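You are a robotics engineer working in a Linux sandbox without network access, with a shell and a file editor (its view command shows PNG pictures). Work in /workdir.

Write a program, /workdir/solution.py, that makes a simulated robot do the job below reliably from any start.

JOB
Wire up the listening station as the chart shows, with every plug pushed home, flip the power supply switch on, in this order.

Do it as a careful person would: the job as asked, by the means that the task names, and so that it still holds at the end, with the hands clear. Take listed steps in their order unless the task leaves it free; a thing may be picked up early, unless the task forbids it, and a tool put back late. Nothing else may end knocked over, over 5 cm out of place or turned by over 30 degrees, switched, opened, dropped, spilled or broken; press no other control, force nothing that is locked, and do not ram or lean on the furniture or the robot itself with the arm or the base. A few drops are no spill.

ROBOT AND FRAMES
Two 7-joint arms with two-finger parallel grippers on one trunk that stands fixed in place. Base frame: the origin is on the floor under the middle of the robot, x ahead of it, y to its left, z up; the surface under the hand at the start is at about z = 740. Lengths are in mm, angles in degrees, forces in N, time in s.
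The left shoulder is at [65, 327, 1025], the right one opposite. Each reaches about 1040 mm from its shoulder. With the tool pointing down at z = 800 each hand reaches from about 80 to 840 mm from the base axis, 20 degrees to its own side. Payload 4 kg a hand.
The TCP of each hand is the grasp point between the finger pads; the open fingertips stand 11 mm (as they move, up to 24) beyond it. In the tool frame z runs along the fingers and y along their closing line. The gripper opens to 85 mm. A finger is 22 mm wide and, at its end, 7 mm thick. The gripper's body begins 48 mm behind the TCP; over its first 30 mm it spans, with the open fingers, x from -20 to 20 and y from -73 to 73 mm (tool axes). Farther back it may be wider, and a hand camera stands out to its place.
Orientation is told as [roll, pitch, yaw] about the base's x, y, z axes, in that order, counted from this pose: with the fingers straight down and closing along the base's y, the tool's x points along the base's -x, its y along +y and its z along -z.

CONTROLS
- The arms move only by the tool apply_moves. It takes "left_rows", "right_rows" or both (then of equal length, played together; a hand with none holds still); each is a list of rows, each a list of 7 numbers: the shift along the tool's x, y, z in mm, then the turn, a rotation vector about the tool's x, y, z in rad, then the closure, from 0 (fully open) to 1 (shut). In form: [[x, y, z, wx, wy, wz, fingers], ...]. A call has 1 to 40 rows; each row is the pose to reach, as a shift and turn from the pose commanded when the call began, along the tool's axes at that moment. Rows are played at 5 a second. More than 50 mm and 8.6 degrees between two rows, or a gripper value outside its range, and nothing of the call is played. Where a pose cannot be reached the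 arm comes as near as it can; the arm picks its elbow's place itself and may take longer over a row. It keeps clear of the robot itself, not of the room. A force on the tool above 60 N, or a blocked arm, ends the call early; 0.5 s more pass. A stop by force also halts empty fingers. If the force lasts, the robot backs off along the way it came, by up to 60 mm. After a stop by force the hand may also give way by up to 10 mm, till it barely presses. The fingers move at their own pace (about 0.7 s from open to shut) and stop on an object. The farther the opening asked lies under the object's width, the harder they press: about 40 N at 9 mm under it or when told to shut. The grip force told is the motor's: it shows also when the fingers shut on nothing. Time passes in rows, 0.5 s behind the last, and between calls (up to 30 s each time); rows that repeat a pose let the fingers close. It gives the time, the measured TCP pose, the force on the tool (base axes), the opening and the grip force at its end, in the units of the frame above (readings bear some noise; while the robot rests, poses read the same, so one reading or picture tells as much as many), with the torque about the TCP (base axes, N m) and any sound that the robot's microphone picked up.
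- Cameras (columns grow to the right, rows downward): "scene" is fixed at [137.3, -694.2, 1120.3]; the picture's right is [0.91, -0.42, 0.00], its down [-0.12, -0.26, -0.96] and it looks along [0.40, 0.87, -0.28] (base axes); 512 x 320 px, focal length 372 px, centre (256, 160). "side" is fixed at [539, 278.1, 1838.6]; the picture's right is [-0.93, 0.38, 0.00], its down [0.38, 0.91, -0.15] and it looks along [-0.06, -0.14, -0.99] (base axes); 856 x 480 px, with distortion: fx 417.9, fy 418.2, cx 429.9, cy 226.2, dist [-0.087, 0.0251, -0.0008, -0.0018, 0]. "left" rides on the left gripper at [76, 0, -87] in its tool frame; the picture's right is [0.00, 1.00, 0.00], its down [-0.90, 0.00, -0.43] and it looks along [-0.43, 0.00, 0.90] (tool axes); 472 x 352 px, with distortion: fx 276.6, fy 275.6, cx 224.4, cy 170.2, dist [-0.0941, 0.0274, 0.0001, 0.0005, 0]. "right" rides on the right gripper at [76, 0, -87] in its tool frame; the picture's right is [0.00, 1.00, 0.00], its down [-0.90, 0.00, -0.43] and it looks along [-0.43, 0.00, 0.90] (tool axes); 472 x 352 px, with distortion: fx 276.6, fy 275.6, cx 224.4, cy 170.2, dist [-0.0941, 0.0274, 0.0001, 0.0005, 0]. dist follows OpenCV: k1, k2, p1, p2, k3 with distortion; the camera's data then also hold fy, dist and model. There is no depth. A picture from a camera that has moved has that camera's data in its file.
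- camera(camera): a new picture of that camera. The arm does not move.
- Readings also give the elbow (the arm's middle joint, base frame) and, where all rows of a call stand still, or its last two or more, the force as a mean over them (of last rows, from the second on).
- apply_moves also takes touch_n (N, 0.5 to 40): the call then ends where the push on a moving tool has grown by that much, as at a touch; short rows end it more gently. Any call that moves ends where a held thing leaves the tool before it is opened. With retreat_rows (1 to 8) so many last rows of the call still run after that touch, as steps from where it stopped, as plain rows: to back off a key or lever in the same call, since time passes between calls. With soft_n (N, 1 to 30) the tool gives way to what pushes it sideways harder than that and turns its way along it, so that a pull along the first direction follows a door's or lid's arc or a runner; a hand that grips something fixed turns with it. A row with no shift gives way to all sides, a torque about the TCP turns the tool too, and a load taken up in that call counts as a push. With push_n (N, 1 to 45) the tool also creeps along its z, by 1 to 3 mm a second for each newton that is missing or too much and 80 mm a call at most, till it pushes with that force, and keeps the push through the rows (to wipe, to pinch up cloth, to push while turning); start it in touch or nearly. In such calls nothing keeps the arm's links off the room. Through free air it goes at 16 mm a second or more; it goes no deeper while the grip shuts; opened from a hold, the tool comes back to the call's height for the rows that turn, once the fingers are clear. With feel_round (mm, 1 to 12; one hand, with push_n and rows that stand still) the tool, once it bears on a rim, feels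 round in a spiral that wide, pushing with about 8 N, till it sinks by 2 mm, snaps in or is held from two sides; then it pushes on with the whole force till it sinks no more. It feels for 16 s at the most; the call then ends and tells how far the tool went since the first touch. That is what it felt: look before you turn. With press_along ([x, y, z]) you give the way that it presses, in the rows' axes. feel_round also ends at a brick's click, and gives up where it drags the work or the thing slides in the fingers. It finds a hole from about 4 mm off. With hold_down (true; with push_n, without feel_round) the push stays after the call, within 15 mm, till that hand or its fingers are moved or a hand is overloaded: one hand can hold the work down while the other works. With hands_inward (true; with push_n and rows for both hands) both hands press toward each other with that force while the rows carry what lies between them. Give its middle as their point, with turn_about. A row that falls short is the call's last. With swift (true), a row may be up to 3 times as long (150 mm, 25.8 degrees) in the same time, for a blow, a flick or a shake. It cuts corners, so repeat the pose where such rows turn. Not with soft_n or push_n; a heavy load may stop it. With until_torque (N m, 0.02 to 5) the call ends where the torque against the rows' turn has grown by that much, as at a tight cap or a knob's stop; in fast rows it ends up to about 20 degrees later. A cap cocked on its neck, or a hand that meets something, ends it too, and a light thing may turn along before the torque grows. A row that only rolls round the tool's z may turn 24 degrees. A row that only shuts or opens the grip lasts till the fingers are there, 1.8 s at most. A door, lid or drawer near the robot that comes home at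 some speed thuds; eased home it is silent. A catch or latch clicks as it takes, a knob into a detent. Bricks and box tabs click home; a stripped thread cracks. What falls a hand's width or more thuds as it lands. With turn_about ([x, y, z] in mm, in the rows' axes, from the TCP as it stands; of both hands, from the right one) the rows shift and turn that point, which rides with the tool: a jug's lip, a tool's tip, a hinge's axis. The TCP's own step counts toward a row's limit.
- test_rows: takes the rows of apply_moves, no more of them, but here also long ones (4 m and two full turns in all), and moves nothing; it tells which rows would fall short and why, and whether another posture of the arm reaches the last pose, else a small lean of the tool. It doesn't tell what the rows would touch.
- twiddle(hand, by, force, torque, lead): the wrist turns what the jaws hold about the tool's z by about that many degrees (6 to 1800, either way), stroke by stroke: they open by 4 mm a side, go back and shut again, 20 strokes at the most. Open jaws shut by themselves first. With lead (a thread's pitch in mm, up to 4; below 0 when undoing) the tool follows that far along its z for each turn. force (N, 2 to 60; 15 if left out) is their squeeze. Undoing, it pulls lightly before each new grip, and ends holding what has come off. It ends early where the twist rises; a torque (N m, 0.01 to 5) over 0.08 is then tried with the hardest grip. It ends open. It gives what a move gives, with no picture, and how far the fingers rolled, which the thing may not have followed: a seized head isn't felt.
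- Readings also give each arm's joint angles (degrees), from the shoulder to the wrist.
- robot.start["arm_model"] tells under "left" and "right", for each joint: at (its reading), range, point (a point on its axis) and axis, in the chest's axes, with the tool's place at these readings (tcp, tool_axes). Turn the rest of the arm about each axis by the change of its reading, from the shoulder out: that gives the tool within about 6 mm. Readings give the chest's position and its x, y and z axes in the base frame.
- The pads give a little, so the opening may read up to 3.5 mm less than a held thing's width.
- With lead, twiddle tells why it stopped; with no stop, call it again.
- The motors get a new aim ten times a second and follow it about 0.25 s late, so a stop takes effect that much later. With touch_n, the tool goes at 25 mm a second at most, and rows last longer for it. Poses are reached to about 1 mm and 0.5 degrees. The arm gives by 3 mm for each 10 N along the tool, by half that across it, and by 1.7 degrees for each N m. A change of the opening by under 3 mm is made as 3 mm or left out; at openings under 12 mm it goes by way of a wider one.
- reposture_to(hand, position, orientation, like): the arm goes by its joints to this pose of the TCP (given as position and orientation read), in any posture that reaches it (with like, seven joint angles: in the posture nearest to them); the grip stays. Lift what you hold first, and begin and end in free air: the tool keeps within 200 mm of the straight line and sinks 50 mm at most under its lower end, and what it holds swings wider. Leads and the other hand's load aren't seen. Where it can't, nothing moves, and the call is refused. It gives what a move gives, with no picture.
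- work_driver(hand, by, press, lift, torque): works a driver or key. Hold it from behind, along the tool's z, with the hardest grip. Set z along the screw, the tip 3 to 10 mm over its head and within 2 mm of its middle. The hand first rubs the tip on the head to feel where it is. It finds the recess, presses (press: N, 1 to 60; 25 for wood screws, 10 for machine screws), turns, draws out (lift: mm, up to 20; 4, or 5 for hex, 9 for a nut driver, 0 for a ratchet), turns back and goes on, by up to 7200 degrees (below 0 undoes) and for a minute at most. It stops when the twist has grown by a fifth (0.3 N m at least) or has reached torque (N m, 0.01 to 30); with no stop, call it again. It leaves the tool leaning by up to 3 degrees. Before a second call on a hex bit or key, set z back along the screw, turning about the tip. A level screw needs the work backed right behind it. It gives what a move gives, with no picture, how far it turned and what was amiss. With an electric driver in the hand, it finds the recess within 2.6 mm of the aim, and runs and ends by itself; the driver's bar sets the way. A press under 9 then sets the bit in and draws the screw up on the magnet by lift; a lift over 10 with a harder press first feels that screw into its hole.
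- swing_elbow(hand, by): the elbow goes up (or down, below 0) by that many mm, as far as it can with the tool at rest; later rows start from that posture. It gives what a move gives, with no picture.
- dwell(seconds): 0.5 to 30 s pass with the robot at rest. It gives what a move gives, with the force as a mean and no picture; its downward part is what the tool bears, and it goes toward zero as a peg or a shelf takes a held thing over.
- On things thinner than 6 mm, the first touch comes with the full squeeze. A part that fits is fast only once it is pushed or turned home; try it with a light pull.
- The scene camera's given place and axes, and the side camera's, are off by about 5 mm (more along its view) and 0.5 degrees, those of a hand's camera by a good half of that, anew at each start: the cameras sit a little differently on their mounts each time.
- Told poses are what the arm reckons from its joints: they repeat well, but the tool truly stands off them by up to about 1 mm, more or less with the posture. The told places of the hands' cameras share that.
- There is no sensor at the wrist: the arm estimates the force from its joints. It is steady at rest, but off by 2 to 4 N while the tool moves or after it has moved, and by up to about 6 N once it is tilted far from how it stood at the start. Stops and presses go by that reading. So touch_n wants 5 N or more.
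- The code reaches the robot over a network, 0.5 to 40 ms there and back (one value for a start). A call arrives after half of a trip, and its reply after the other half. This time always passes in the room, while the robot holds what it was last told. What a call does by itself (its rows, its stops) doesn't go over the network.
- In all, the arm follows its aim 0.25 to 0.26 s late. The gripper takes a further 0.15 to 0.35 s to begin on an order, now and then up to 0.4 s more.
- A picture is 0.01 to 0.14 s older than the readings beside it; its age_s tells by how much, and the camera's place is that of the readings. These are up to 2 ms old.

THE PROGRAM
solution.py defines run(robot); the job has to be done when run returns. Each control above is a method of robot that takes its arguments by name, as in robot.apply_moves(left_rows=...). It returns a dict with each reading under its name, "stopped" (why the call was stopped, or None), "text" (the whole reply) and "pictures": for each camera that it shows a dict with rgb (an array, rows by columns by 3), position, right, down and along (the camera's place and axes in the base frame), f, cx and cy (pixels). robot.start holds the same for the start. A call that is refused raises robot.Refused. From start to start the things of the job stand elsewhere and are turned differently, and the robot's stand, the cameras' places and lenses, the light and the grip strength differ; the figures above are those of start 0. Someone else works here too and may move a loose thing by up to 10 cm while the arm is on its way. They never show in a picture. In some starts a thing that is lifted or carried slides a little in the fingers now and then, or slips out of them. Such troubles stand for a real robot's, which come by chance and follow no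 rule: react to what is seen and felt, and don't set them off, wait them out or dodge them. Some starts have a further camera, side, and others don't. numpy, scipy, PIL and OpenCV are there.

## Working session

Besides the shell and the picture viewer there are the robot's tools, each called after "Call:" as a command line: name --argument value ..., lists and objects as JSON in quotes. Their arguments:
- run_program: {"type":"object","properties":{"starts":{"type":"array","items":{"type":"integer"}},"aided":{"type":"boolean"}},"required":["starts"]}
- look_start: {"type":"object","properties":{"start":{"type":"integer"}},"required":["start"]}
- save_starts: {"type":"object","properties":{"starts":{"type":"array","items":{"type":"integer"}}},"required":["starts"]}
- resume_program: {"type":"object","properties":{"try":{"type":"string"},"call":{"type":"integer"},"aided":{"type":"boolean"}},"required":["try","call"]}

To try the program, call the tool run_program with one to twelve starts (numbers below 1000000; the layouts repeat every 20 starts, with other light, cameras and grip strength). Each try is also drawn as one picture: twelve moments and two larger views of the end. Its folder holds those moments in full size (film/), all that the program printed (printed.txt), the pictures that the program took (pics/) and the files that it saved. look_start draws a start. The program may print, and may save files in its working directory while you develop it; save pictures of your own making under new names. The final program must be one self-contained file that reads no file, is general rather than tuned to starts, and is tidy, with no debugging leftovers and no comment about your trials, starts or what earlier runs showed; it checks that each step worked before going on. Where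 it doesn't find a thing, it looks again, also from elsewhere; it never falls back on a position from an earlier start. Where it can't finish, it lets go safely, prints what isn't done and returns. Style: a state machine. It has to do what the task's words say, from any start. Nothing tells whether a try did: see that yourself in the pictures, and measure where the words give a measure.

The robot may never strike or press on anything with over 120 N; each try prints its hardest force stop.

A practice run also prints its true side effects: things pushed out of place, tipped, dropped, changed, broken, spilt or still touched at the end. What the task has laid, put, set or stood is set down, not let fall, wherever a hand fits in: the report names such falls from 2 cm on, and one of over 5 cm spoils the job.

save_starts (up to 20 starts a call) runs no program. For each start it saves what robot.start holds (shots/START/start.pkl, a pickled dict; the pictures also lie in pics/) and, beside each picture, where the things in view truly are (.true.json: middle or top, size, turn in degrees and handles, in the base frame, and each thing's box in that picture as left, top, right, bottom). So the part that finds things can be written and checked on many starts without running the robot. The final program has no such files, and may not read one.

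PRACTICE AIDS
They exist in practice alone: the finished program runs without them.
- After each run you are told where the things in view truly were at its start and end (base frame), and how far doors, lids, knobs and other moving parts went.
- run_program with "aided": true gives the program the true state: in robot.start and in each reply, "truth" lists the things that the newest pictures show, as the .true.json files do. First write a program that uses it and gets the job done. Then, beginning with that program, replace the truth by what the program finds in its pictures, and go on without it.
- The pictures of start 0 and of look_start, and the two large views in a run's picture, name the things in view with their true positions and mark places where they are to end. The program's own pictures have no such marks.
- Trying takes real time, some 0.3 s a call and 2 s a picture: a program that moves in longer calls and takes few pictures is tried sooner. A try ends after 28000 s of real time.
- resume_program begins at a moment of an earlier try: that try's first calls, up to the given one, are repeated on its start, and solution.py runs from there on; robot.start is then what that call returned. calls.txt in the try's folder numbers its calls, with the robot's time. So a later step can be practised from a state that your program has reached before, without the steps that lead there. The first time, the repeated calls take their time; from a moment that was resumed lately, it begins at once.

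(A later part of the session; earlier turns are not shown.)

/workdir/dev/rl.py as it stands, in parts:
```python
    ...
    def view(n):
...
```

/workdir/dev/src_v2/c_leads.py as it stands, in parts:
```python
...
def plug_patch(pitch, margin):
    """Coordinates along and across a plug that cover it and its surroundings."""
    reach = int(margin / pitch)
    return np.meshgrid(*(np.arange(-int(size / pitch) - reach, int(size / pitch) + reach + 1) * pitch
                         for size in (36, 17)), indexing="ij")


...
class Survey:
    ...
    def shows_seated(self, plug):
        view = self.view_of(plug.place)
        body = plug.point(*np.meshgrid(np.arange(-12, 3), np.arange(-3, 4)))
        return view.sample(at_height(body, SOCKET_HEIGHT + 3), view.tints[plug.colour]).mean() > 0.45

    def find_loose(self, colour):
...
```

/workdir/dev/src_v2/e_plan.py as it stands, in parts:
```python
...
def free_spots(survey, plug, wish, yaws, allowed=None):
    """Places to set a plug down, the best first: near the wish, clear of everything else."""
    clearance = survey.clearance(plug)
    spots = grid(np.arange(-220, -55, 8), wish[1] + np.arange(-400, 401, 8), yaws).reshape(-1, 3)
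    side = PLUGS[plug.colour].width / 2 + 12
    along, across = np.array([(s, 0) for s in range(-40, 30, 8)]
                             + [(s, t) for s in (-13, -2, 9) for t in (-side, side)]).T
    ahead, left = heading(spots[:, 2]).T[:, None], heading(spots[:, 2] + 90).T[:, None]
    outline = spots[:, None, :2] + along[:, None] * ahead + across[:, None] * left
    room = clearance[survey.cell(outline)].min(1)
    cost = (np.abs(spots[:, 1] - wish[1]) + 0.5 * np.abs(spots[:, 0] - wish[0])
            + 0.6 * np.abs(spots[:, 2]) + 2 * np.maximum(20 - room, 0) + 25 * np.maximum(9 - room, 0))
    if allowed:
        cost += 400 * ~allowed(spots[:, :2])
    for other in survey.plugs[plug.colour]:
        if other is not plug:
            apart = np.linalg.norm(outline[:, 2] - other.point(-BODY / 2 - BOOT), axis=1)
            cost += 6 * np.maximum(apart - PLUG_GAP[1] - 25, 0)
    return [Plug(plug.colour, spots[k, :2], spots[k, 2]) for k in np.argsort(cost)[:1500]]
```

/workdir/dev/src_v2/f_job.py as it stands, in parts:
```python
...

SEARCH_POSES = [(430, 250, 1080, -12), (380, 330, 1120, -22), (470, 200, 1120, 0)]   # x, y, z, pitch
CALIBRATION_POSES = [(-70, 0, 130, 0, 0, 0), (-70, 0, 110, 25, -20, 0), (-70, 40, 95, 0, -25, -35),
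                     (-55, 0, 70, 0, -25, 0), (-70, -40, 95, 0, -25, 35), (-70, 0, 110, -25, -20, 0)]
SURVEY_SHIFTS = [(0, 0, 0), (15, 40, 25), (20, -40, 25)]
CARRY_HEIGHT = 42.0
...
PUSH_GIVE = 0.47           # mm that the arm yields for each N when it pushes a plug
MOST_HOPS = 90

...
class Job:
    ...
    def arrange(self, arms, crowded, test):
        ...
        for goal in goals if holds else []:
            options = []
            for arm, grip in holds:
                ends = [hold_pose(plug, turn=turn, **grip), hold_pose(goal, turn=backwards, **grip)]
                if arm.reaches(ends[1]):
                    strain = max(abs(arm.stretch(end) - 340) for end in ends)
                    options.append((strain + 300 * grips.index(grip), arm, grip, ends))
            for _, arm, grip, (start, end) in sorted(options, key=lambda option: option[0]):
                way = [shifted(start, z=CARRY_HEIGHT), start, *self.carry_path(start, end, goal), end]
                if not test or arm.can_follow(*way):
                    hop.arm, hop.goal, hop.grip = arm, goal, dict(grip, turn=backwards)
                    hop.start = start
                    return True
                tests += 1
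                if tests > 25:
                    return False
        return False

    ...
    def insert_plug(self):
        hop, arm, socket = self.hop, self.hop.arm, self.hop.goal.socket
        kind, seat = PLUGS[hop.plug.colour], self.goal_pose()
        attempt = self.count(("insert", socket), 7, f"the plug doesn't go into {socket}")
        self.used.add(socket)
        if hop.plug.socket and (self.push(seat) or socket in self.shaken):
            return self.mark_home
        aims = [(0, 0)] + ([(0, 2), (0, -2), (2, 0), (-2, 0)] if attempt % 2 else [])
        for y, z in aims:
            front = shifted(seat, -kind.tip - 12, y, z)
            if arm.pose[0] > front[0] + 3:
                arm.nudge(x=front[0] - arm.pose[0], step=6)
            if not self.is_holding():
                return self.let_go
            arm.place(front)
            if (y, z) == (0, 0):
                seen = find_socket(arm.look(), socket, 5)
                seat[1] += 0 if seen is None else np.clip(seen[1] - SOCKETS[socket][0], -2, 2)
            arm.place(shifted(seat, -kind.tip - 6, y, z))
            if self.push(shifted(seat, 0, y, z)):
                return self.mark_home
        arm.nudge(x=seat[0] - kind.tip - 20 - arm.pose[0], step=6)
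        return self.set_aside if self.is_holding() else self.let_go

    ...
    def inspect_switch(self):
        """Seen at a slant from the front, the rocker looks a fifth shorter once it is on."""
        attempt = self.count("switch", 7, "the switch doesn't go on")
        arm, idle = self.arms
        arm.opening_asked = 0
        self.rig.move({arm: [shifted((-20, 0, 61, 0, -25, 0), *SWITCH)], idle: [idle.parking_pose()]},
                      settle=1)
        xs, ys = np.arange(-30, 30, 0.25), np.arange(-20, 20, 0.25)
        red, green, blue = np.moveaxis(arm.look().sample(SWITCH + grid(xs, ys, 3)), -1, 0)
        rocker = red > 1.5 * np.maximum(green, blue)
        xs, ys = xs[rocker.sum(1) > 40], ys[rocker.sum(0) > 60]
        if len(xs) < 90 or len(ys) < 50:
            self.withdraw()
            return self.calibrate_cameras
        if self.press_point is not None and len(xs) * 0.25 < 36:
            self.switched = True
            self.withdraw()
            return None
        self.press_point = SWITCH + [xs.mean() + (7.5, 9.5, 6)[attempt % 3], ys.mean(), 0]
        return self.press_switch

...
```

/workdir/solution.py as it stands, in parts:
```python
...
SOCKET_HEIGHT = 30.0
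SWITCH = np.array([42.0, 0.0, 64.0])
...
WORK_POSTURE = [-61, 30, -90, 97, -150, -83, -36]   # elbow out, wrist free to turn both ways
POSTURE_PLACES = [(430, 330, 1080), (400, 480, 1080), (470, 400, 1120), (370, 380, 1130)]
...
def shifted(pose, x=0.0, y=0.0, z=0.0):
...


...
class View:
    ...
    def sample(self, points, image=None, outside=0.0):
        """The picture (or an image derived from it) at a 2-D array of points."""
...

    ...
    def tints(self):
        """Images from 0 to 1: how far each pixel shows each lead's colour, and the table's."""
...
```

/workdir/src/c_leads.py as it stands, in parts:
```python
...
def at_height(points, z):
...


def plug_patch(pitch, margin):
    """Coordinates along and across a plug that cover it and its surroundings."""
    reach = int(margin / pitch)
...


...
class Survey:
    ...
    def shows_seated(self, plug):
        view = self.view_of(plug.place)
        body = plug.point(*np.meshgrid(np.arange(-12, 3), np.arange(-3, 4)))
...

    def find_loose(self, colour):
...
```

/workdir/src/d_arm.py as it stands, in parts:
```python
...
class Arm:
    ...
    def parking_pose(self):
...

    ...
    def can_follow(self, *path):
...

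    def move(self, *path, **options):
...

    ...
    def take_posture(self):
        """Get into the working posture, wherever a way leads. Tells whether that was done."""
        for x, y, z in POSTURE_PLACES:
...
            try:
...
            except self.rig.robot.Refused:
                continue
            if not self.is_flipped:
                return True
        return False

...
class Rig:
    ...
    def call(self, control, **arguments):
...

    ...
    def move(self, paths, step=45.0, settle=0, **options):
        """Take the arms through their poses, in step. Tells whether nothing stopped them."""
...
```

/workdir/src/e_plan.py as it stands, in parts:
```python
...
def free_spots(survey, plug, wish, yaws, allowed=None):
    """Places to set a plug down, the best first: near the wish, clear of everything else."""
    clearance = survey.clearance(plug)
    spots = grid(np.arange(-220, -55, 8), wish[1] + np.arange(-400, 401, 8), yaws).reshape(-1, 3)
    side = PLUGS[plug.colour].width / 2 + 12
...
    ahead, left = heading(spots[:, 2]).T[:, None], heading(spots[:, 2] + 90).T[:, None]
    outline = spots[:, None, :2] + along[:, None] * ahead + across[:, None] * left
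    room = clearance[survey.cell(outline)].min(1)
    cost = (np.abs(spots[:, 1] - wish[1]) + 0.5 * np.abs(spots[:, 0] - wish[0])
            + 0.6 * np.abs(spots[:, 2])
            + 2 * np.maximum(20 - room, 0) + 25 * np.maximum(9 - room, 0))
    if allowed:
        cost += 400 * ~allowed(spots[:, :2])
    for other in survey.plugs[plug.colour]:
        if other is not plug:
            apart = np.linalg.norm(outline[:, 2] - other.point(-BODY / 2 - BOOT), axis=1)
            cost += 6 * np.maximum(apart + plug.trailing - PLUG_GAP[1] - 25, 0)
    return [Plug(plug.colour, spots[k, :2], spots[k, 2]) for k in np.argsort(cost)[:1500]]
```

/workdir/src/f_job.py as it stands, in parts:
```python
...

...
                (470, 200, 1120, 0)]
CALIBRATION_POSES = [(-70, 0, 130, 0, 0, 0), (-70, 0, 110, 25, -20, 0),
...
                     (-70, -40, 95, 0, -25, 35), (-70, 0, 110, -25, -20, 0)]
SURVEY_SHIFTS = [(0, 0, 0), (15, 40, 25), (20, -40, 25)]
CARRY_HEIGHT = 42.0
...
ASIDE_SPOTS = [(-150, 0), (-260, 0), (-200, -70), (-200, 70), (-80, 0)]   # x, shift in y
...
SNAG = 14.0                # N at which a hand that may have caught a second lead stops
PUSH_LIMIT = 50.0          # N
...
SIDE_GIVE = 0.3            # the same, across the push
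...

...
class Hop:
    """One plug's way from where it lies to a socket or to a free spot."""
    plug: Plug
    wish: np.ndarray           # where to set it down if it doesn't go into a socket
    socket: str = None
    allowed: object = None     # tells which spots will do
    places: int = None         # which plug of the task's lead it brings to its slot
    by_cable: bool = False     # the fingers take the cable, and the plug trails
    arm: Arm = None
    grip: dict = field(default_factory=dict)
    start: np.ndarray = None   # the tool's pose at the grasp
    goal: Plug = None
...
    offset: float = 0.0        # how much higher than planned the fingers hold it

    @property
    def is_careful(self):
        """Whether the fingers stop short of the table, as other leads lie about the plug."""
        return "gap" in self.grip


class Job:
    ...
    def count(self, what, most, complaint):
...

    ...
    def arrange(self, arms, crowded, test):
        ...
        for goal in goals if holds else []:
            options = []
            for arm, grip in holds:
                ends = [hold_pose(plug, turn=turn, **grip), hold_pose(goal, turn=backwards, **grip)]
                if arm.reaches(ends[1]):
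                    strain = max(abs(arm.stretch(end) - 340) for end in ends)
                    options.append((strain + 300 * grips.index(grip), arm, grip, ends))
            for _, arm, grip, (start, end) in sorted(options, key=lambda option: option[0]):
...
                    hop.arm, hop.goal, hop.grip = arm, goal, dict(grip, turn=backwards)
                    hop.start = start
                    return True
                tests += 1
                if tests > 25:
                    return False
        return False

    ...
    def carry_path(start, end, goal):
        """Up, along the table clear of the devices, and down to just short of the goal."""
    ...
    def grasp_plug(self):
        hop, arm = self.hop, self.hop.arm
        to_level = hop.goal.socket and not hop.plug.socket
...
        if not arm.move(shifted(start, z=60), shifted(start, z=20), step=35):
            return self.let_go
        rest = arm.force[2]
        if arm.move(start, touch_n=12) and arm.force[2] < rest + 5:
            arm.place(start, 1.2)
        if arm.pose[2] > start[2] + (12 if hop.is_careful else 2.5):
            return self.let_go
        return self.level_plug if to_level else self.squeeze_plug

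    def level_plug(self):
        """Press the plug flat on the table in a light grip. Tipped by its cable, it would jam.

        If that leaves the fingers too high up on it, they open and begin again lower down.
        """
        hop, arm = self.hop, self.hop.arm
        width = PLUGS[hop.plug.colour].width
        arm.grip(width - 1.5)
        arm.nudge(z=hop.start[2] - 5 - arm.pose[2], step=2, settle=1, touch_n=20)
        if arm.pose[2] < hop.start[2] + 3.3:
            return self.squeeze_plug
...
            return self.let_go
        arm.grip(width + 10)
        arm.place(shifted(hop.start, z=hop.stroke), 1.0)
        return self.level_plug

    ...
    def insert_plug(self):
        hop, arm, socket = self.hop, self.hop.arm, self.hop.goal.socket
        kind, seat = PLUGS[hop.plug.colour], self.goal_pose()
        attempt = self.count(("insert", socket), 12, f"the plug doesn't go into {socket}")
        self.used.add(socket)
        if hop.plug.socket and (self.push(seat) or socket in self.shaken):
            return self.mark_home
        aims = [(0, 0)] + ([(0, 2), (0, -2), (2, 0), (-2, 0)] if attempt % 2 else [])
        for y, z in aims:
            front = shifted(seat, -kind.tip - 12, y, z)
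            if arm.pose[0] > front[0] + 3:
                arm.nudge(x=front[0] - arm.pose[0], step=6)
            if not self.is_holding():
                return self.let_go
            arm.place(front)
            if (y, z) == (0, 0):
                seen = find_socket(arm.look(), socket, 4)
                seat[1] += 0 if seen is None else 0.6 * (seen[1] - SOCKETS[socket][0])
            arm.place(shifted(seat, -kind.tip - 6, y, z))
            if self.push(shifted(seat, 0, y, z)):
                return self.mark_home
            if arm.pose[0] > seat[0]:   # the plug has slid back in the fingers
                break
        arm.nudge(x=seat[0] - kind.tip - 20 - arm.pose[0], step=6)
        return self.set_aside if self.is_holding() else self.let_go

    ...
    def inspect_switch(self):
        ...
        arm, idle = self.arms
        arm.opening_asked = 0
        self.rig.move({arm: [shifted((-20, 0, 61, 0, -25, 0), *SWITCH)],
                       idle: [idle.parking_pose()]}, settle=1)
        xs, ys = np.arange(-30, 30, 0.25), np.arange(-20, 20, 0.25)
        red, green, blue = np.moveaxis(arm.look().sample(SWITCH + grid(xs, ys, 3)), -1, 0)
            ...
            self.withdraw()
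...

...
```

```bash
cd /workdir; python3 - <<'E'
def edit(p,pairs):
    s=open(p).read()
    for old,new in pairs:
        assert s.count(old)==1,(p,old); s=s.replace(old,new)
    open(p,'w').write(s)
edit('src/f_job.py',[
("STROKES = [(2,), (8, 5, 2), (11, 8, 5, 2)]   # heights from which a plug is levelled, try by try\n",
 "STROKES = (2, 8, 11, 8, 11, 5)   # from how much higher a plug is levelled, try by try\n"),
("    strokes: list = None       # heights that are left from which to level it\n",
 "    stroke: float = 0.0        # how much higher the fingers begin when they level it\n"),
("""        hop.strokes = list(STROKES[self.tries["insert", hop.goal.socket] % len(STROKES)])
        start = shifted(hop.start, z=hop.strokes.pop(0) if to_level else 0)
""","""        if to_level:
            hop.stroke = STROKES[self.tries["insert", hop.goal.socket] % len(STROKES)]
        start = shifted(hop.start, z=hop.stroke)
"""),
("""        if not hop.strokes:
            return self.let_go
""","""        hop.stroke -= 3
        if hop.stroke < 0:
            return self.let_go
"""),
("z=hop.strokes.pop(0)), 1.0)","z=hop.stroke), 1.0)"),
('self.count(("insert", socket), 7,','self.count(("insert", socket), 12,'),
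("MOST_HOPS = 90","MOST_HOPS = 110"),
("SEARCH_POSES = [(430, 250, 1080, -12), (380, 330, 1120, -22), (470, 200, 1120, 0)]   # x, y, z, pitch\n",
 "SEARCH_POSES = [(430, 250, 1080, -12), (380, 330, 1120, -22),   # x, y, z, pitch\n                (470, 200, 1120, 0)]\n"),
("""CALIBRATION_POSES = [(-70, 0, 130, 0, 0, 0), (-70, 0, 110, 25, -20, 0), (-70, 40, 95, 0, -25, -35),
                     (-55, 0, 70, 0, -25, 0), (-70, -40, 95, 0, -25, 35), (-70, 0, 110, -25, -20, 0)]
""","""CALIBRATION_POSES = [(-70, 0, 130, 0, 0, 0), (-70, 0, 110, 25, -20, 0),
                     (-70, 40, 95, 0, -25, -35), (-55, 0, 70, 0, -25, 0),
                     (-70, -40, 95, 0, -25, 35), (-70, 0, 110, -25, -20, 0)]
"""),
("""                way = [shifted(start, z=CARRY_HEIGHT), start, *self.carry_path(start, end, goal), end]
                if not test or arm.can_follow(*way):
""","""                way = [start, *self.carry_path(start, end, goal), end]
                if not test or arm.can_follow(shifted(start, z=CARRY_HEIGHT), *way):
"""),
("""        self.rig.move({arm: [shifted((-20, 0, 61, 0, -25, 0), *SWITCH)], idle: [idle.parking_pose()]},
                      settle=1)
""","""        self.rig.move({arm: [shifted((-20, 0, 61, 0, -25, 0), *SWITCH)],
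                       idle: [idle.parking_pose()]}, settle=1)
"""),
])
edit('src/c_leads.py',[
("""    return np.meshgrid(*(np.arange(-int(size / pitch) - reach, int(size / pitch) + reach + 1) * pitch
                         for size in (36, 17)), indexing="ij")
""","""    spans = (int(size / pitch) + reach for size in (36, 17))
    return np.meshgrid(*(np.arange(-n, n + 1) * pitch for n in spans), indexing="ij")
"""),
("""        return view.sample(at_height(body, SOCKET_HEIGHT + 3), view.tints[plug.colour]).mean() > 0.45
""","""        tint = view.sample(at_height(body, SOCKET_HEIGHT + 3), view.tints[plug.colour])
        return tint.mean() > 0.45
"""),
])
edit('src/d_arm.py',[
("""        for x, y, z in POSTURE_PLACES:
            try:
                self.rig.reply = self.rig.call("reposture_to", hand=self.name, like=WORK_POSTURE,
                                               position=[x, y * self.side, z], orientation=[0, 0, 0])
""","""        for x, y, z in POSTURE_PLACES:
            goal = dict(position=[x, y * self.side, z], orientation=[0, 0, 0], like=WORK_POSTURE)
            try:
                self.rig.reply = self.rig.call("reposture_to", hand=self.name, **goal)
"""),
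])
edit('src/e_plan.py',[
("""    along, across = np.array([(s, 0) for s in range(-40, 30, 8)]
                             + [(s, t) for s in (-13, -2, 9) for t in np.linspace(-side, side, 5)]).T
""","""    jaws = [(s, t) for s in (-13, -2, 9) for t in np.linspace(-side, side, 5)]
    along, across = np.array([(s, 0) for s in range(-40, 30, 8)] + jaws).T
"""),
("""            + 0.6 * np.abs(spots[:, 2]) + 2 * np.maximum(20 - room, 0) + 25 * np.maximum(9 - room, 0))
""","""            + 0.6 * np.abs(spots[:, 2])
            + 2 * np.maximum(20 - room, 0) + 25 * np.maximum(9 - room, 0))
"""),
])
E
src/make.sh; awk 'length>100{print FILENAME": "FNR": "length}' solution.py
python3 - <<'E'
import ast,re,collections
s=open('/workdir/solution.py').read(); t=ast.parse(s)
words=collections.Counter(re.findall(r'[A-Za-z_]\w*',s))
names=set()
for n in ast.walk(t):
    if isinstance(n,(ast.FunctionDef,ast.ClassDef)): names.add(n.name)
    elif isinstance(n,ast.Name) and isinstance(n.ctx,ast.Store): names.add(n.id)
    elif isinstance(n,ast.Attribute) and isinstance(n.ctx,ast.Store): names.add(n.attr)
    elif isinstance(n,ast.alias): names.add(n.asname or n.name)
    elif isinstance(n,ast.arg): names.add(n.arg)
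print('once:',[n for n in names if words[n]<2])
print([l for l in s.splitlines() if re.search(r'open\(|pickle|truth|debug|print\(',l)])
L=s.splitlines()
for i,l in enumerate(L):
    if re.match(r'(def |class |@|# ---)',l) and i>25:
        k=0
        while L[i-1-k]=='': k+=1
        if k!=2 and not L[i-1].startswith('@'): print(i+1,k,l[:70])
print(repr(s[-60:]))
E
```

```text
1452 ../solution.py
once: ['run']
['        print("Not done: " + ", ".join(missing) if missing else "Wired up and switched on.")', '        print(f"Stopping: {reason}")']
90 1 # --------------------------------------------------------------------
130 1 class View:
628 1 def hits_device(pose):
'Stopping: {reason}")\n        job.abandon()\n    job.report()\n'
```

Call:
run_program --starts '[40000,41001,42004,43005,44007,45013,46017,47018,48002,49008,50009,51012]' --aided false

```text
start 40000: the program ran to its end; ended at 677 s after 516 calls; force stops 0; side effects: none; picture: runs/033_start40000/film.png
truly, at the start (base frame, mm): yellow lead middle [426.0, 275.0, 742.0]; yellow plug middle [509.0, 355.0, 746.0], turned -63.0 degrees; yellow plug middle [539.0, 294.0, 746.0], turned -63.0 degrees; red lead middle [342.0, -33.0, 741.0]; red plug middle [446.0, 16.0, 746.0], turned -82.0 degrees; red plug middle [456.0, -51.0, 746.0], turned -82.0 degrees; grey lead middle [437.0, 442.0, 742.0]; grey plug middle [538.0, 496.0, 745.0], turned -79.0 degrees; grey plug middle [551.0, 429.0, 745.0], turned -79.0 degrees; blue lead middle [379.0, -190.0, 743.0]; blue plug middle [496.0, -195.0, 746.0], turned -109.0 degrees; blue plug middle [474.0, -259.0, 746.0], turned -109.0 degrees; white lead middle [415.0, 113.0, 742.0]; white plug middle [525.0, 155.0, 745.0],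 turned -86.0 degrees; white plug middle [530.0, 87.0, 745.0], turned -86.0 degrees; power supply switch middle [672.0, 435.0, 804.0], turned to -12.0 degrees (shut -12.0, open 12.0)
truly, at the end (base frame, mm): yellow lead middle [507.0, 387.0, 752.0]; yellow plug middle [616.0, 461.0, 770.0], turned -90.0 degrees; yellow plug middle [615.0, 306.0, 770.0], turned -90.0 degrees; red lead middle [516.0, 288.0, 753.0]; red plug middle [616.0, 409.0, 770.0], turned -89.0 degrees; red plug middle [615.0, 167.0, 769.0], turned -91.0 degrees; grey lead middle [506.0, 185.0, 753.0]; grey plug middle [615.0, 250.0, 770.0], turned -90.0 degrees; grey plug middle [615.0, 124.0, 770.0], turned -90.0 degrees; blue lead middle [507.0, -5.0, 752.0]; blue plug middle [617.0, 80.0, 769.0], turned -90.0 degrees; blue plug middle [617.0, -80.0, 770.0], turned -90.0 degrees; white lead middle [514.0, -115.0, 752.0]; white plug middle [618.0, -2.0, 770.0], turned -90.0 degrees; white plug middle [618.0, -230.0, 770.0], turned -90.0 degrees; power supply switch middle [673.0, 435.0, 804.0], turned to 12.0 degrees (shut -12.0, open 12.0)
truly, parts that move: power supply switch turns from -12 (shut) to 12 (open) degrees: -12 at the start, -12 to 12 on the way, 12 at the end
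Wired up and switched on.

start 41001: the program ran to its end; ended at 705 s after 537 calls; force stops 0; side effects: none; picture: runs/033_start41001/film.png
truly, at the start (base frame, mm): yellow lead middle [322.0, 140.0, 744.0]; yellow plug middle [439.0, 163.0, 746.0], turned -87.0 degrees; yellow plug middle [425.0, 101.0, 746.0], turned -97.0 degrees; red lead middle [308.0, -177.0, 742.0]; red plug middle [423.0, -179.0, 746.0], turned -108.0 degrees; red plug middle [402.0, -244.0, 746.0], turned -108.0 degrees; grey lead middle [371.0, 216.0, 743.0]; grey plug middle [468.0, 281.0, 745.0], turned -74.0 degrees; grey plug middle [486.0, 215.0, 745.0], turned -76.0 degrees; blue lead middle [242.0, -364.0, 741.0]; blue plug middle [358.0, -344.0, 746.0], turned -97.0 degrees; blue plug middle [349.0, -412.0, 746.0], turned -97.0 degrees; white lead middle [359.0, 23.0, 742.0]; white plug middle [477.0, 23.0, 745.0], turned -106.0 degrees; white plug middle [456.0, -42.0, 745.0], turned -107.0 degrees; power supply switch middle [572.0, 285.0, 804.0], turned to -12.0 degrees (shut -12.0, open 12.0)
truly, at the end (base frame, mm): yellow lead middle [409.0, 231.0, 752.0]; yellow plug middle [516.0, 311.0, 770.0], turned -89.0 degrees; yellow plug middle [516.0, 156.0, 770.0], turned -90.0 degrees; red lead middle [417.0, 138.0, 754.0]; red plug middle [516.0, 259.0, 770.0], turned -89.0 degrees; red plug middle [516.0, 17.0, 770.0], turned -91.0 degrees; grey lead middle [405.0, 31.0, 753.0]; grey plug middle [515.0, 100.0, 770.0], turned -90.0 degrees; grey plug middle [515.0, -26.0, 770.0], turned -90.0 degrees; blue lead middle [407.0, -147.0, 753.0]; blue plug middle [517.0, -70.0, 770.0], turned -90.0 degrees; blue plug middle [517.0, -230.0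, 770.0], turned -90.0 degrees; white lead middle [414.0, -264.0, 752.0]; white plug middle [518.0, -152.0, 770.0], turned -90.0 degrees; white plug middle [518.0, -380.0, 770.0], turned -90.0 degrees; power supply switch middle [573.0, 285.0, 804.0], turned to 12.0 degrees (shut -12.0, open 12.0)
truly, parts that move: power supply switch turns from -12 (shut) to 12 (open) degrees: -12 at the start, -12 to 12 on the way, 12 at the end
Wired up and switched on.

start 42004: the program ran to its end; ended at 656 s after 504 calls; force stops 0; side effects: none; picture: runs/033_start42004/film.png
truly, at the start (base frame, mm): yellow lead middle [444.0, 141.0, 746.0]; yellow plug middle [534.0, 219.0, 746.0], turned -66.0 degrees; yellow plug middle [562.0, 157.0, 746.0], turned -66.0 degrees; red lead middle [350.0, -127.0, 742.0]; red plug middle [428.0, -41.0, 746.0], turned -59.0 degrees; red plug middle [463.0, -99.0, 746.0], turned -59.0 degrees; grey lead middle [431.0, 441.0, 742.0]; grey plug middle [546.0, 447.0, 745.0], turned -104.0 degrees; grey plug middle [529.0, 381.0, 745.0], turned -104.0 degrees; blue lead middle [429.0, -343.0, 743.0]; blue plug middle [534.0, -292.0, 746.0], turned -81.0 degrees; blue plug middle [544.0, -359.0, 746.0], turned -81.0 degrees; white lead middle [392.0, 107.0, 742.0]; white plug middle [509.0, 108.0, 745.0], turned -106.0 degrees; white plug middle [490.0, 42.0, 745.0], turned -106.0 degrees; power supply switch middle [672.0, 385.0, 804.0], turned to -12.0 degrees (shut -12.0, open 12.0)
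truly, at the end (base frame, mm): yellow lead middle [504.0, 335.0, 755.0]; yellow plug middle [616.0, 411.0, 770.0], turned -90.0 degrees; yellow plug middle [615.0, 256.0, 769.0], turned -91.0 degrees; red lead middle [516.0, 238.0, 756.0]; red plug middle [616.0, 359.0, 770.0], turned -89.0 degrees; red plug middle [616.0, 116.0, 770.0], turned -91.0 degrees; grey lead middle [506.0, 135.0, 754.0]; grey plug middle [615.0, 200.0, 770.0], turned -90.0 degrees; grey plug middle [615.0, 74.0, 770.0], turned -91.0 degrees; blue lead middle [507.0, -47.0, 753.0]; blue plug middle [617.0, 30.0, 770.0], turned -90.0 degrees; blue plug middle [617.0, -130.0, 770.0], turned -90.0 degrees; white lead middle [514.0, -165.0, 752.0]; white plug middle [618.0, -52.0, 770.0], turned -90.0 degrees; white plug middle [618.0, -280.0, 770.0], turned -90.0 degrees; power supply switch middle [674.0, 385.0, 804.0], turned to 12.0 degrees (shut -12.0, open 12.0)
truly, parts that move: power supply switch turns from -12 (shut) to 12 (open) degrees: -12 at the start, -12 to 12 on the way, 12 at the end
Wired up and switched on.

start 43005: the program ran to its end; ended at 800 s after 572 calls; force stops 0; side effects: none; picture: runs/033_start43005/film.png
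truly, at the start (base frame, mm): yellow lead middle [420.0, 135.0, 744.0]; yellow plug middle [509.0, 209.0, 746.0], turned -67.0 degrees; yellow plug middle [535.0, 146.0, 746.0], turned -68.0 degrees; red lead middle [336.0, -192.0, 742.0]; red plug middle [451.0, -205.0, 746.0], turned -113.0 degrees; red plug middle [424.0, -267.0, 746.0], turned -113.0 degrees; grey lead middle [378.0, 240.0, 743.0]; grey plug middle [461.0, 320.0, 745.0], turned -63.0 degrees; grey plug middle [491.0, 259.0, 746.0], turned -63.0 degrees; blue lead middle [368.0, -412.0, 743.0]; blue plug middle [473.0, -361.0, 746.0], turned -81.0 degrees; blue plug middle [483.0, -428.0, 746.0], turned -81.0 degrees; white lead middle [365.0, -2.0, 742.0]; white plug middle [473.0, 43.0, 745.0], turned -84.0 degrees; white plug middle [480.0, -24.0, 745.0], turned -84.0 degrees; power supply switch middle [622.0, 285.0, 804.0], turned to -12.0 degrees (shut -12.0, open 12.0)
truly, at the end (base frame, mm): yellow lead middle [457.0, 224.0, 753.0]; yellow plug middle [566.0, 311.0, 770.0], turned -90.0 degrees; yellow plug middle [566.0, 156.0, 770.0], turned -90.0 degrees; red lead middle [466.0, 135.0, 754.0]; red plug middle [566.0, 259.0, 770.0], turned -89.0 degrees; red plug middle [566.0, 16.0, 770.0], turned -91.0 degrees; grey lead middle [457.0, 33.0, 753.0]; grey plug middle [565.0, 100.0, 770.0], turned -90.0 degrees; grey plug middle [565.0, -26.0, 770.0], turned -90.0 degrees; blue lead middle [457.0, -155.0, 753.0]; blue plug middle [567.0, -70.0, 770.0], turned -90.0 degrees; blue plug middle [567.0, -230.0, 770.0], turned -90.0 degrees; white lead middle [464.0, -265.0, 752.0]; white plug middle [568.0, -152.0, 770.0], turned -90.0 degrees; white plug middle [568.0, -380.0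, 770.0], turned -90.0 degrees; power supply switch middle [624.0, 285.0, 804.0], turned to 12.0 degrees (shut -12.0, open 12.0)
truly, parts that move: power supply switch turns from -12 (shut) to 12 (open) degrees: -12 at the start, -12 to 12 on the way, 12 at the end
Wired up and switched on.

start 44007: the program ran to its end; ended at 713 s after 525 calls; force stops 0; side effects: none; picture: runs/033_start44007/film.png
truly, at the start (base frame, mm): yellow lead middle [424.0, 362.0, 744.0]; yellow plug middle [540.0, 344.0, 746.0], turned -112.0 degrees; yellow plug middle [509.0, 290.0, 746.0], turned -117.0 degrees; red lead middle [474.0, 52.0, 742.0]; red plug middle [584.0, 17.0, 746.0], turned -125.0 degrees; red plug middle [545.0, -39.0, 746.0], turned -125.0 degrees; grey lead middle [402.0, 481.0, 743.0]; grey plug middle [524.0, 511.0, 745.0], turned -91.0 degrees; grey plug middle [495.0, 453.0, 746.0], turned -82.0 degrees; blue lead middle [476.0, -205.0, 743.0]; blue plug middle [590.0, -179.0, 746.0], turned -94.0 degrees; blue plug middle [586.0, -247.0, 746.0], turned -94.0 degrees; white lead middle [396.0, 142.0, 743.0]; white plug middle [516.0, 119.0, 745.0], turned -118.0 degrees; white plug middle [467.0, 42.0, 746.0], turned -130.0 degrees; power supply switch middle [672.0, 435.0, 804.0], turned to -12.0 degrees (shut -12.0, open 12.0)
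truly, at the end (base frame, mm): yellow lead middle [507.0, 387.0, 752.0]; yellow plug middle [616.0, 461.0, 770.0], turned -90.0 degrees; yellow plug middle [616.0, 306.0, 770.0], turned -90.0 degrees; red lead middle [516.0, 287.0, 754.0]; red plug middle [616.0, 409.0, 770.0], turned -90.0 degrees; red plug middle [616.0, 167.0, 770.0], turned -91.0 degrees; grey lead middle [507.0, 190.0, 754.0]; grey plug middle [615.0, 250.0, 770.0], turned -90.0 degrees; grey plug middle [615.0, 124.0, 770.0], turned -90.0 degrees; blue lead middle [507.0, -7.0, 752.0]; blue plug middle [617.0, 80.0, 770.0], turned -90.0 degrees; blue plug middle [617.0, -79.0, 770.0], turned -90.0 degrees; white lead middle [513.0, -114.0, 753.0]; white plug middle [618.0, -2.0, 770.0], turned -90.0 degrees; white plug middle [618.0, -230.0, 770.0], turned -90.0 degrees; power supply switch middle [673.0, 435.0, 804.0], turned to 12.0 degrees (shut -12.0, open 12.0)
truly, parts that move: power supply switch turns from -12 (shut) to 12 (open) degrees: -12 at the start, -12 to 12 on the way, 12 at the end
Wired up and switched on.

start 45013: the program ran to its end; ended at 683 s after 496 calls; force stops 0; side effects: none; picture: runs/033_start45013/film.png
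truly, at the start (base frame, mm): yellow lead middle [404.0, 146.0, 742.0]; yellow plug middle [507.0, 175.0, 746.0], turned -81.0 degrees; yellow plug middle [517.0, 108.0, 746.0], turned -81.0 degrees; red lead middle [361.0, -254.0, 742.0]; red plug middle [441.0, -171.0, 746.0], turned -61.0 degrees; red plug middle [474.0, -230.0, 746.0], turned -61.0 degrees; grey lead middle [401.0, 343.0, 742.0]; grey plug middle [516.0, 338.0, 745.0], turned -110.0 degrees; grey plug middle [493.0, 274.0, 745.0], turned -110.0 degrees; blue lead middle [421.0, -411.0, 743.0]; blue plug middle [524.0, -355.0, 746.0], turned -79.0 degrees; blue plug middle [537.0, -422.0, 746.0], turned -79.0 degrees; white lead middle [317.0, -22.0, 742.0]; white plug middle [404.0, 58.0, 745.0], turned -64.0 degrees; white plug middle [434.0, -4.0, 745.0], turned -64.0 degrees; power supply switch middle [622.0, 335.0, 804.0], turned to -12.0 degrees (shut -12.0, open 12.0)
truly, at the end (base frame, mm): yellow lead middle [460.0, 300.0, 752.0]; yellow plug middle [566.0, 361.0, 770.0], turned -89.0 degrees; yellow plug middle [566.0, 206.0, 770.0], turned -91.0 degrees; red lead middle [467.0, 187.0, 753.0]; red plug middle [566.0, 309.0, 770.0], turned -89.0 degrees; red plug middle [566.0, 66.0, 770.0], turned -91.0 degrees; grey lead middle [456.0, 85.0, 753.0]; grey plug middle [565.0, 150.0, 770.0], turned -90.0 degrees; grey plug middle [565.0, 24.0, 770.0], turned -90.0 degrees; blue lead middle [457.0, -98.0, 753.0]; blue plug middle [567.0, -20.0, 770.0], turned -89.0 degrees; blue plug middle [567.0, -180.0, 770.0], turned -90.0 degrees; white lead middle [464.0, -218.0, 752.0]; white plug middle [568.0, -102.0, 770.0], turned -90.0 degrees; white plug middle [568.0, -330.0,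 770.0], turned -91.0 degrees; power supply switch middle [624.0, 335.0, 804.0], turned to 12.0 degrees (shut -12.0, open 12.0)
truly, parts that move: power supply switch turns from -12 (shut) to 12 (open) degrees: -12 at the start, -12 to 12 on the way, 12 at the end
Wired up and switched on.

start 46017: the program ran to its end; ended at 705 s after 521 calls; force stops 0; side effects: none; picture: runs/033_start46017/film.png
truly, at the start (base frame, mm): yellow lead middle [365.0, 311.0, 742.0]; yellow plug middle [480.0, 299.0, 746.0], turned -113.0 degrees; yellow plug middle [453.0, 236.0, 746.0], turned -113.0 degrees; red lead middle [265.0, -135.0, 742.0]; red plug middle [373.0, -92.0, 746.0], turned -86.0 degrees; red plug middle [378.0, -160.0, 746.0], turned -86.0 degrees; grey lead middle [319.0, 460.0, 742.0]; grey plug middle [434.0, 446.0, 745.0], turned -114.0 degrees; grey plug middle [406.0, 384.0, 745.0], turned -114.0 degrees; blue lead middle [272.0, -369.0, 742.0]; blue plug middle [342.0, -276.0, 746.0], turned -54.0 degrees; blue plug middle [382.0, -331.0, 746.0], turned -54.0 degrees; white lead middle [263.0, 63.0, 742.0]; white plug middle [369.0, 114.0, 745.0], turned -81.0 degrees; white plug middle [379.0, 47.0, 745.0], turned -81.0 degrees; power supply switch middle [572.0, 385.0, 804.0], turned to -12.0 degrees (shut -12.0, open 12.0)
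truly, at the end (base frame, mm): yellow lead middle [408.0, 337.0, 752.0]; yellow plug middle [516.0, 411.0, 770.0], turned -89.0 degrees; yellow plug middle [516.0, 256.0, 770.0], turned -91.0 degrees; red lead middle [416.0, 237.0, 754.0]; red plug middle [516.0, 359.0, 770.0], turned -89.0 degrees; red plug middle [516.0, 116.0, 770.0], turned -91.0 degrees; grey lead middle [406.0, 135.0, 754.0]; grey plug middle [515.0, 200.0, 770.0], turned -90.0 degrees; grey plug middle [515.0, 74.0, 770.0], turned -90.0 degrees; blue lead middle [407.0, -55.0, 753.0]; blue plug middle [517.0, 30.0, 770.0], turned -90.0 degrees; blue plug middle [517.0, -130.0, 770.0], turned -90.0 degrees; white lead middle [414.0, -165.0, 752.0]; white plug middle [518.0, -52.0, 770.0], turned -89.0 degrees; white plug middle [518.0, -280.0, 770.0], turned -90.0 degrees; power supply switch middle [574.0, 385.0, 804.0], turned to 12.0 degrees (shut -12.0, open 12.0)
truly, parts that move: power supply switch turns from -12 (shut) to 12 (open) degrees: -12 at the start, -12 to 12 on the way, 12 at the end
Wired up and switched on.

start 47018: the program ran to its end; ended at 671 s after 511 calls; force stops 0; side effects: none; picture: runs/033_start47018/film.png
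truly, at the start (base frame, mm): yellow lead middle [372.0, 200.0, 742.0]; yellow plug middle [488.0, 187.0, 746.0], turned -112.0 degrees; yellow plug middle [459.0, 126.0, 746.0], turned -116.0 degrees; red lead middle [402.0, -175.0, 742.0]; red plug middle [514.0, -151.0, 746.0], turned -95.0 degrees; red plug middle [509.0, -218.0, 746.0], turned -95.0 degrees; grey lead middle [370.0, 333.0, 742.0]; grey plug middle [488.0, 372.0, 745.0], turned -82.0 degrees; grey plug middle [474.0, 299.0, 745.0], turned -91.0 degrees; blue lead middle [303.0, -282.0, 742.0]; blue plug middle [388.0, -201.0, 747.0], turned -64.0 degrees; blue plug middle [418.0, -262.0, 746.0], turned -64.0 degrees; white lead middle [406.0, -44.0, 742.0]; white plug middle [523.0, -28.0, 745.0], turned -99.0 degrees; white plug middle [512.0, -95.0, 745.0], turned -99.0 degrees; power supply switch middle [622.0, 335.0, 804.0], turned to -12.0 degrees (shut -12.0, open 12.0)
truly, at the end (base frame, mm): yellow lead middle [458.0, 288.0, 752.0]; yellow plug middle [566.0, 361.0, 770.0], turned -90.0 degrees; yellow plug middle [566.0, 206.0, 770.0], turned -90.0 degrees; red lead middle [467.0, 187.0, 753.0]; red plug middle [566.0, 309.0, 770.0], turned -89.0 degrees; red plug middle [566.0, 66.0, 770.0], turned -91.0 degrees; grey lead middle [456.0, 85.0, 754.0]; grey plug middle [565.0, 150.0, 771.0], turned -90.0 degrees; grey plug middle [565.0, 24.0, 770.0], turned -90.0 degrees; blue lead middle [457.0, -97.0, 753.0]; blue plug middle [567.0, -20.0, 770.0], turned -89.0 degrees; blue plug middle [567.0, -180.0, 770.0], turned -90.0 degrees; white lead middle [464.0, -217.0, 752.0]; white plug middle [568.0, -102.0, 770.0], turned -89.0 degrees; white plug middle [568.0, -330.0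, 770.0], turned -91.0 degrees; power supply switch middle [624.0, 335.0, 804.0], turned to 12.0 degrees (shut -12.0, open 12.0)
truly, parts that move: power supply switch turns from -12 (shut) to 12 (open) degrees: -12 at the start, -12 to 12 on the way, 12 at the end
Wired up and switched on.

start 48002: the program ran to its end; ended at 687 s after 513 calls; force stops 0; side effects: none; picture: runs/033_start48002/film.png
truly, at the start (base frame, mm): yellow lead middle [457.0, 134.0, 742.0]; yellow plug middle [572.0, 131.0, 746.0], turned -108.0 degrees; yellow plug middle [551.0, 67.0, 746.0], turned -108.0 degrees; red lead middle [401.0, -252.0, 742.0]; red plug middle [516.0, -256.0, 746.0], turned -109.0 degrees; red plug middle [494.0, -321.0, 746.0], turned -109.0 degrees; grey lead middle [481.0, 300.0, 742.0]; grey plug middle [591.0, 333.0, 745.0], turned -90.0 degrees; grey plug middle [590.0, 265.0, 745.0], turned -90.0 degrees; blue lead middle [466.0, -476.0, 743.0]; blue plug middle [534.0, -381.0, 746.0], turned -53.0 degrees; blue plug middle [576.0, -435.0, 746.0], turned -53.0 degrees; white lead middle [382.0, -83.0, 742.0]; white plug middle [484.0, -25.0, 745.0], turned -77.0 degrees; white plug middle [499.0, -91.0, 745.0], turned -77.0 degrees; power supply switch middle [672.0, 235.0, 804.0], turned to -12.0 degrees (shut -12.0, open 12.0)
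truly, at the end (base frame, mm): yellow lead middle [507.0, 188.0, 752.0]; yellow plug middle [615.0, 261.0, 770.0], turned -89.0 degrees; yellow plug middle [616.0, 106.0, 770.0], turned -90.0 degrees; red lead middle [516.0, 87.0, 754.0]; red plug middle [616.0, 209.0, 770.0], turned -89.0 degrees; red plug middle [615.0, -33.0, 770.0], turned -91.0 degrees; grey lead middle [506.0, -15.0, 754.0]; grey plug middle [615.0, 50.0, 771.0], turned -90.0 degrees; grey plug middle [615.0, -75.0, 770.0], turned -90.0 degrees; blue lead middle [507.0, -197.0, 753.0]; blue plug middle [617.0, -120.0, 770.0], turned -90.0 degrees; blue plug middle [618.0, -280.0, 770.0], turned -90.0 degrees; white lead middle [514.0, -314.0, 752.0]; white plug middle [618.0, -202.0, 770.0], turned -90.0 degrees; white plug middle [618.0, -430.0, 770.0], turned -90.0 degrees; power supply switch middle [673.0, 235.0, 804.0], turned to 12.0 degrees (shut -12.0, open 12.0)
truly, parts that move: power supply switch turns from -12 (shut) to 12 (open) degrees: -12 at the start, -12 to 12 on the way, 12 at the end
Wired up and switched on.

start 49008: the program ran to its end; ended at 1047 s after 741 calls; force stops 0; side effects: none; picture: runs/033_start49008/film.png
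truly, at the start (base frame, mm): yellow lead middle [512.0, 143.0, 742.0]; yellow plug middle [625.0, 169.0, 746.0], turned -95.0 degrees; yellow plug middle [619.0, 101.0, 746.0], turned -96.0 degrees; red lead middle [499.0, -101.0, 742.0]; red plug middle [567.0, -8.0, 746.0], turned -53.0 degrees; red plug middle [607.0, -63.0, 746.0], turned -53.0 degrees; grey lead middle [509.0, 315.0, 742.0]; grey plug middle [605.0, 378.0, 745.0], turned -74.0 degrees; grey plug middle [624.0, 313.0, 745.0], turned -74.0 degrees; blue lead middle [452.0, -232.0, 743.0]; blue plug middle [565.0, -202.0, 746.0], turned -92.0 degrees; blue plug middle [562.0, -270.0, 746.0], turned -92.0 degrees; white lead middle [479.0, 113.0, 743.0]; white plug middle [595.0, 135.0, 745.0], turned -93.0 degrees; white plug middle [587.0, 67.0, 745.0], turned -97.0 degrees; power supply switch middle [722.0, 435.0, 804.0], turned to -12.0 degrees (shut -12.0, open 12.0)
truly, at the end (base frame, mm): yellow lead middle [556.0, 385.0, 753.0]; yellow plug middle [666.0, 461.0, 770.0], turned -90.0 degrees; yellow plug middle [666.0, 306.0, 770.0], turned -90.0 degrees; red lead middle [566.0, 285.0, 753.0]; red plug middle [665.0, 409.0, 770.0], turned -89.0 degrees; red plug middle [666.0, 166.0, 770.0], turned -90.0 degrees; grey lead middle [556.0, 184.0, 752.0]; grey plug middle [665.0, 250.0, 770.0], turned -90.0 degrees; grey plug middle [665.0, 124.0, 770.0], turned -90.0 degrees; blue lead middle [557.0, 2.0, 754.0]; blue plug middle [667.0, 80.0, 770.0], turned -90.0 degrees; blue plug middle [668.0, -80.0, 770.0], turned -90.0 degrees; white lead middle [563.0, -120.0, 754.0]; white plug middle [668.0, -2.0, 770.0], turned -90.0 degrees; white plug middle [668.0, -230.0, 770.0],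 turned -91.0 degrees; power supply switch middle [723.0, 435.0, 804.0], turned to 12.0 degrees (shut -12.0, open 12.0)
truly, parts that move: power supply switch turns from -12 (shut) to 12 (open) degrees: -12 at the start, -12 to 12 on the way, 12 at the end
Wired up and switched on.

start 50009: the program ran to its end; ended at 701 s after 507 calls; force stops 0; side effects: none; picture: runs/033_start50009/film.png
truly, at the start (base frame, mm): yellow lead middle [419.0, -12.0, 742.0]; yellow plug middle [528.0, 27.0, 746.0], turned -87.0 degrees; yellow plug middle [530.0, -41.0, 746.0], turned -88.0 degrees; red lead middle [411.0, -166.0, 742.0]; red plug middle [518.0, -123.0, 746.0], turned -85.0 degrees; red plug middle [523.0, -191.0, 746.0], turned -85.0 degrees; grey lead middle [376.0, 306.0, 742.0]; grey plug middle [491.0, 318.0, 745.0], turned -101.0 degrees; grey plug middle [478.0, 251.0, 745.0], turned -101.0 degrees; blue lead middle [382.0, -371.0, 743.0]; blue plug middle [485.0, -315.0, 746.0], turned -78.0 degrees; blue plug middle [499.0, -381.0, 746.0], turned -78.0 degrees; white lead middle [321.0, 1.0, 744.0]; white plug middle [436.0, 5.0, 746.0], turned -105.0 degrees; white plug middle [423.0, -60.0, 746.0], turned -106.0 degrees; power supply switch middle [622.0, 285.0, 804.0], turned to -12.0 degrees (shut -12.0, open 12.0)
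truly, at the end (base frame, mm): yellow lead middle [457.0, 227.0, 752.0]; yellow plug middle [566.0, 311.0, 770.0], turned -90.0 degrees; yellow plug middle [566.0, 156.0, 770.0], turned -90.0 degrees; red lead middle [467.0, 138.0, 754.0]; red plug middle [566.0, 259.0, 770.0], turned -89.0 degrees; red plug middle [566.0, 16.0, 770.0], turned -90.0 degrees; grey lead middle [456.0, 36.0, 754.0]; grey plug middle [565.0, 100.0, 771.0], turned -90.0 degrees; grey plug middle [565.0, -26.0, 770.0], turned -90.0 degrees; blue lead middle [457.0, -147.0, 752.0]; blue plug middle [567.0, -70.0, 770.0], turned -90.0 degrees; blue plug middle [567.0, -230.0, 770.0], turned -90.0 degrees; white lead middle [464.0, -268.0, 753.0]; white plug middle [568.0, -152.0, 769.0], turned -90.0 degrees; white plug middle [568.0, -380.0, 770.0], turned -90.0 degrees; power supply switch middle [623.0, 285.0, 804.0], turned to 12.0 degrees (shut -12.0, open 12.0)
truly, parts that move: power supply switch turns from -12 (shut) to 12 (open) degrees: -12 at the start, -12 to 12 on the way, 12 at the end
Wired up and switched on.

start 51012: the program ran to its end; ended at 593 s after 409 calls; force stops 0; side effects: none; picture: runs/033_start51012/film.png
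truly, at the start (base frame, mm): yellow lead middle [461.0, 292.0, 747.0]; yellow plug middle [578.0, 314.0, 746.0], turned -98.0 degrees; yellow plug middle [568.0, 246.0, 746.0], turned -98.0 degrees; red lead middle [401.0, -125.0, 741.0]; red plug middle [506.0, -77.0, 746.0], turned -82.0 degrees; red plug middle [515.0, -144.0, 746.0], turned -85.0 degrees; grey lead middle [384.0, 280.0, 740.0]; grey plug middle [493.0, 316.0, 745.0], turned -89.0 degrees; grey plug middle [495.0, 248.0, 745.0], turned -89.0 degrees; blue lead middle [494.0, -185.0, 743.0]; blue plug middle [606.0, -220.0, 746.0], turned -124.0 degrees; blue plug middle [568.0, -276.0, 746.0], turned -125.0 degrees; white lead middle [493.0, 21.0, 742.0]; white plug middle [585.0, 93.0, 745.0], turned -69.0 degrees; white plug middle [610.0, 30.0, 745.0], turned -69.0 degrees; power supply switch middle [722.0, 385.0, 804.0], turned to -12.0 degrees (shut -12.0, open 12.0)
truly, at the end (base frame, mm): yellow lead middle [555.0, 327.0, 757.0]; yellow plug middle [666.0, 411.0, 770.0], turned -90.0 degrees; yellow plug middle [666.0, 256.0, 770.0], turned -90.0 degrees; red lead middle [567.0, 238.0, 754.0]; red plug middle [666.0, 359.0, 770.0], turned -89.0 degrees; red plug middle [666.0, 116.0, 770.0], turned -90.0 degrees; grey lead middle [556.0, 132.0, 752.0]; grey plug middle [665.0, 200.0, 769.0], turned -89.0 degrees; grey plug middle [665.0, 74.0, 770.0], turned -90.0 degrees; blue lead middle [557.0, -47.0, 752.0]; blue plug middle [667.0, 30.0, 770.0], turned -90.0 degrees; blue plug middle [667.0, -130.0, 770.0], turned -90.0 degrees; white lead middle [563.0, -165.0, 753.0]; white plug middle [668.0, -52.0, 769.0], turned -90.0 degrees; white plug middle [668.0, -280.0, 770.0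], turned -90.0 degrees; power supply switch middle [724.0, 385.0, 804.0], turned to 12.0 degrees (shut -12.0, open 12.0)
truly, parts that move: power supply switch turns from -12 (shut) to 12 (open) degrees: -12 at the start, -12 to 12 on the way, 12 at the end
Wired up and switched on.
```

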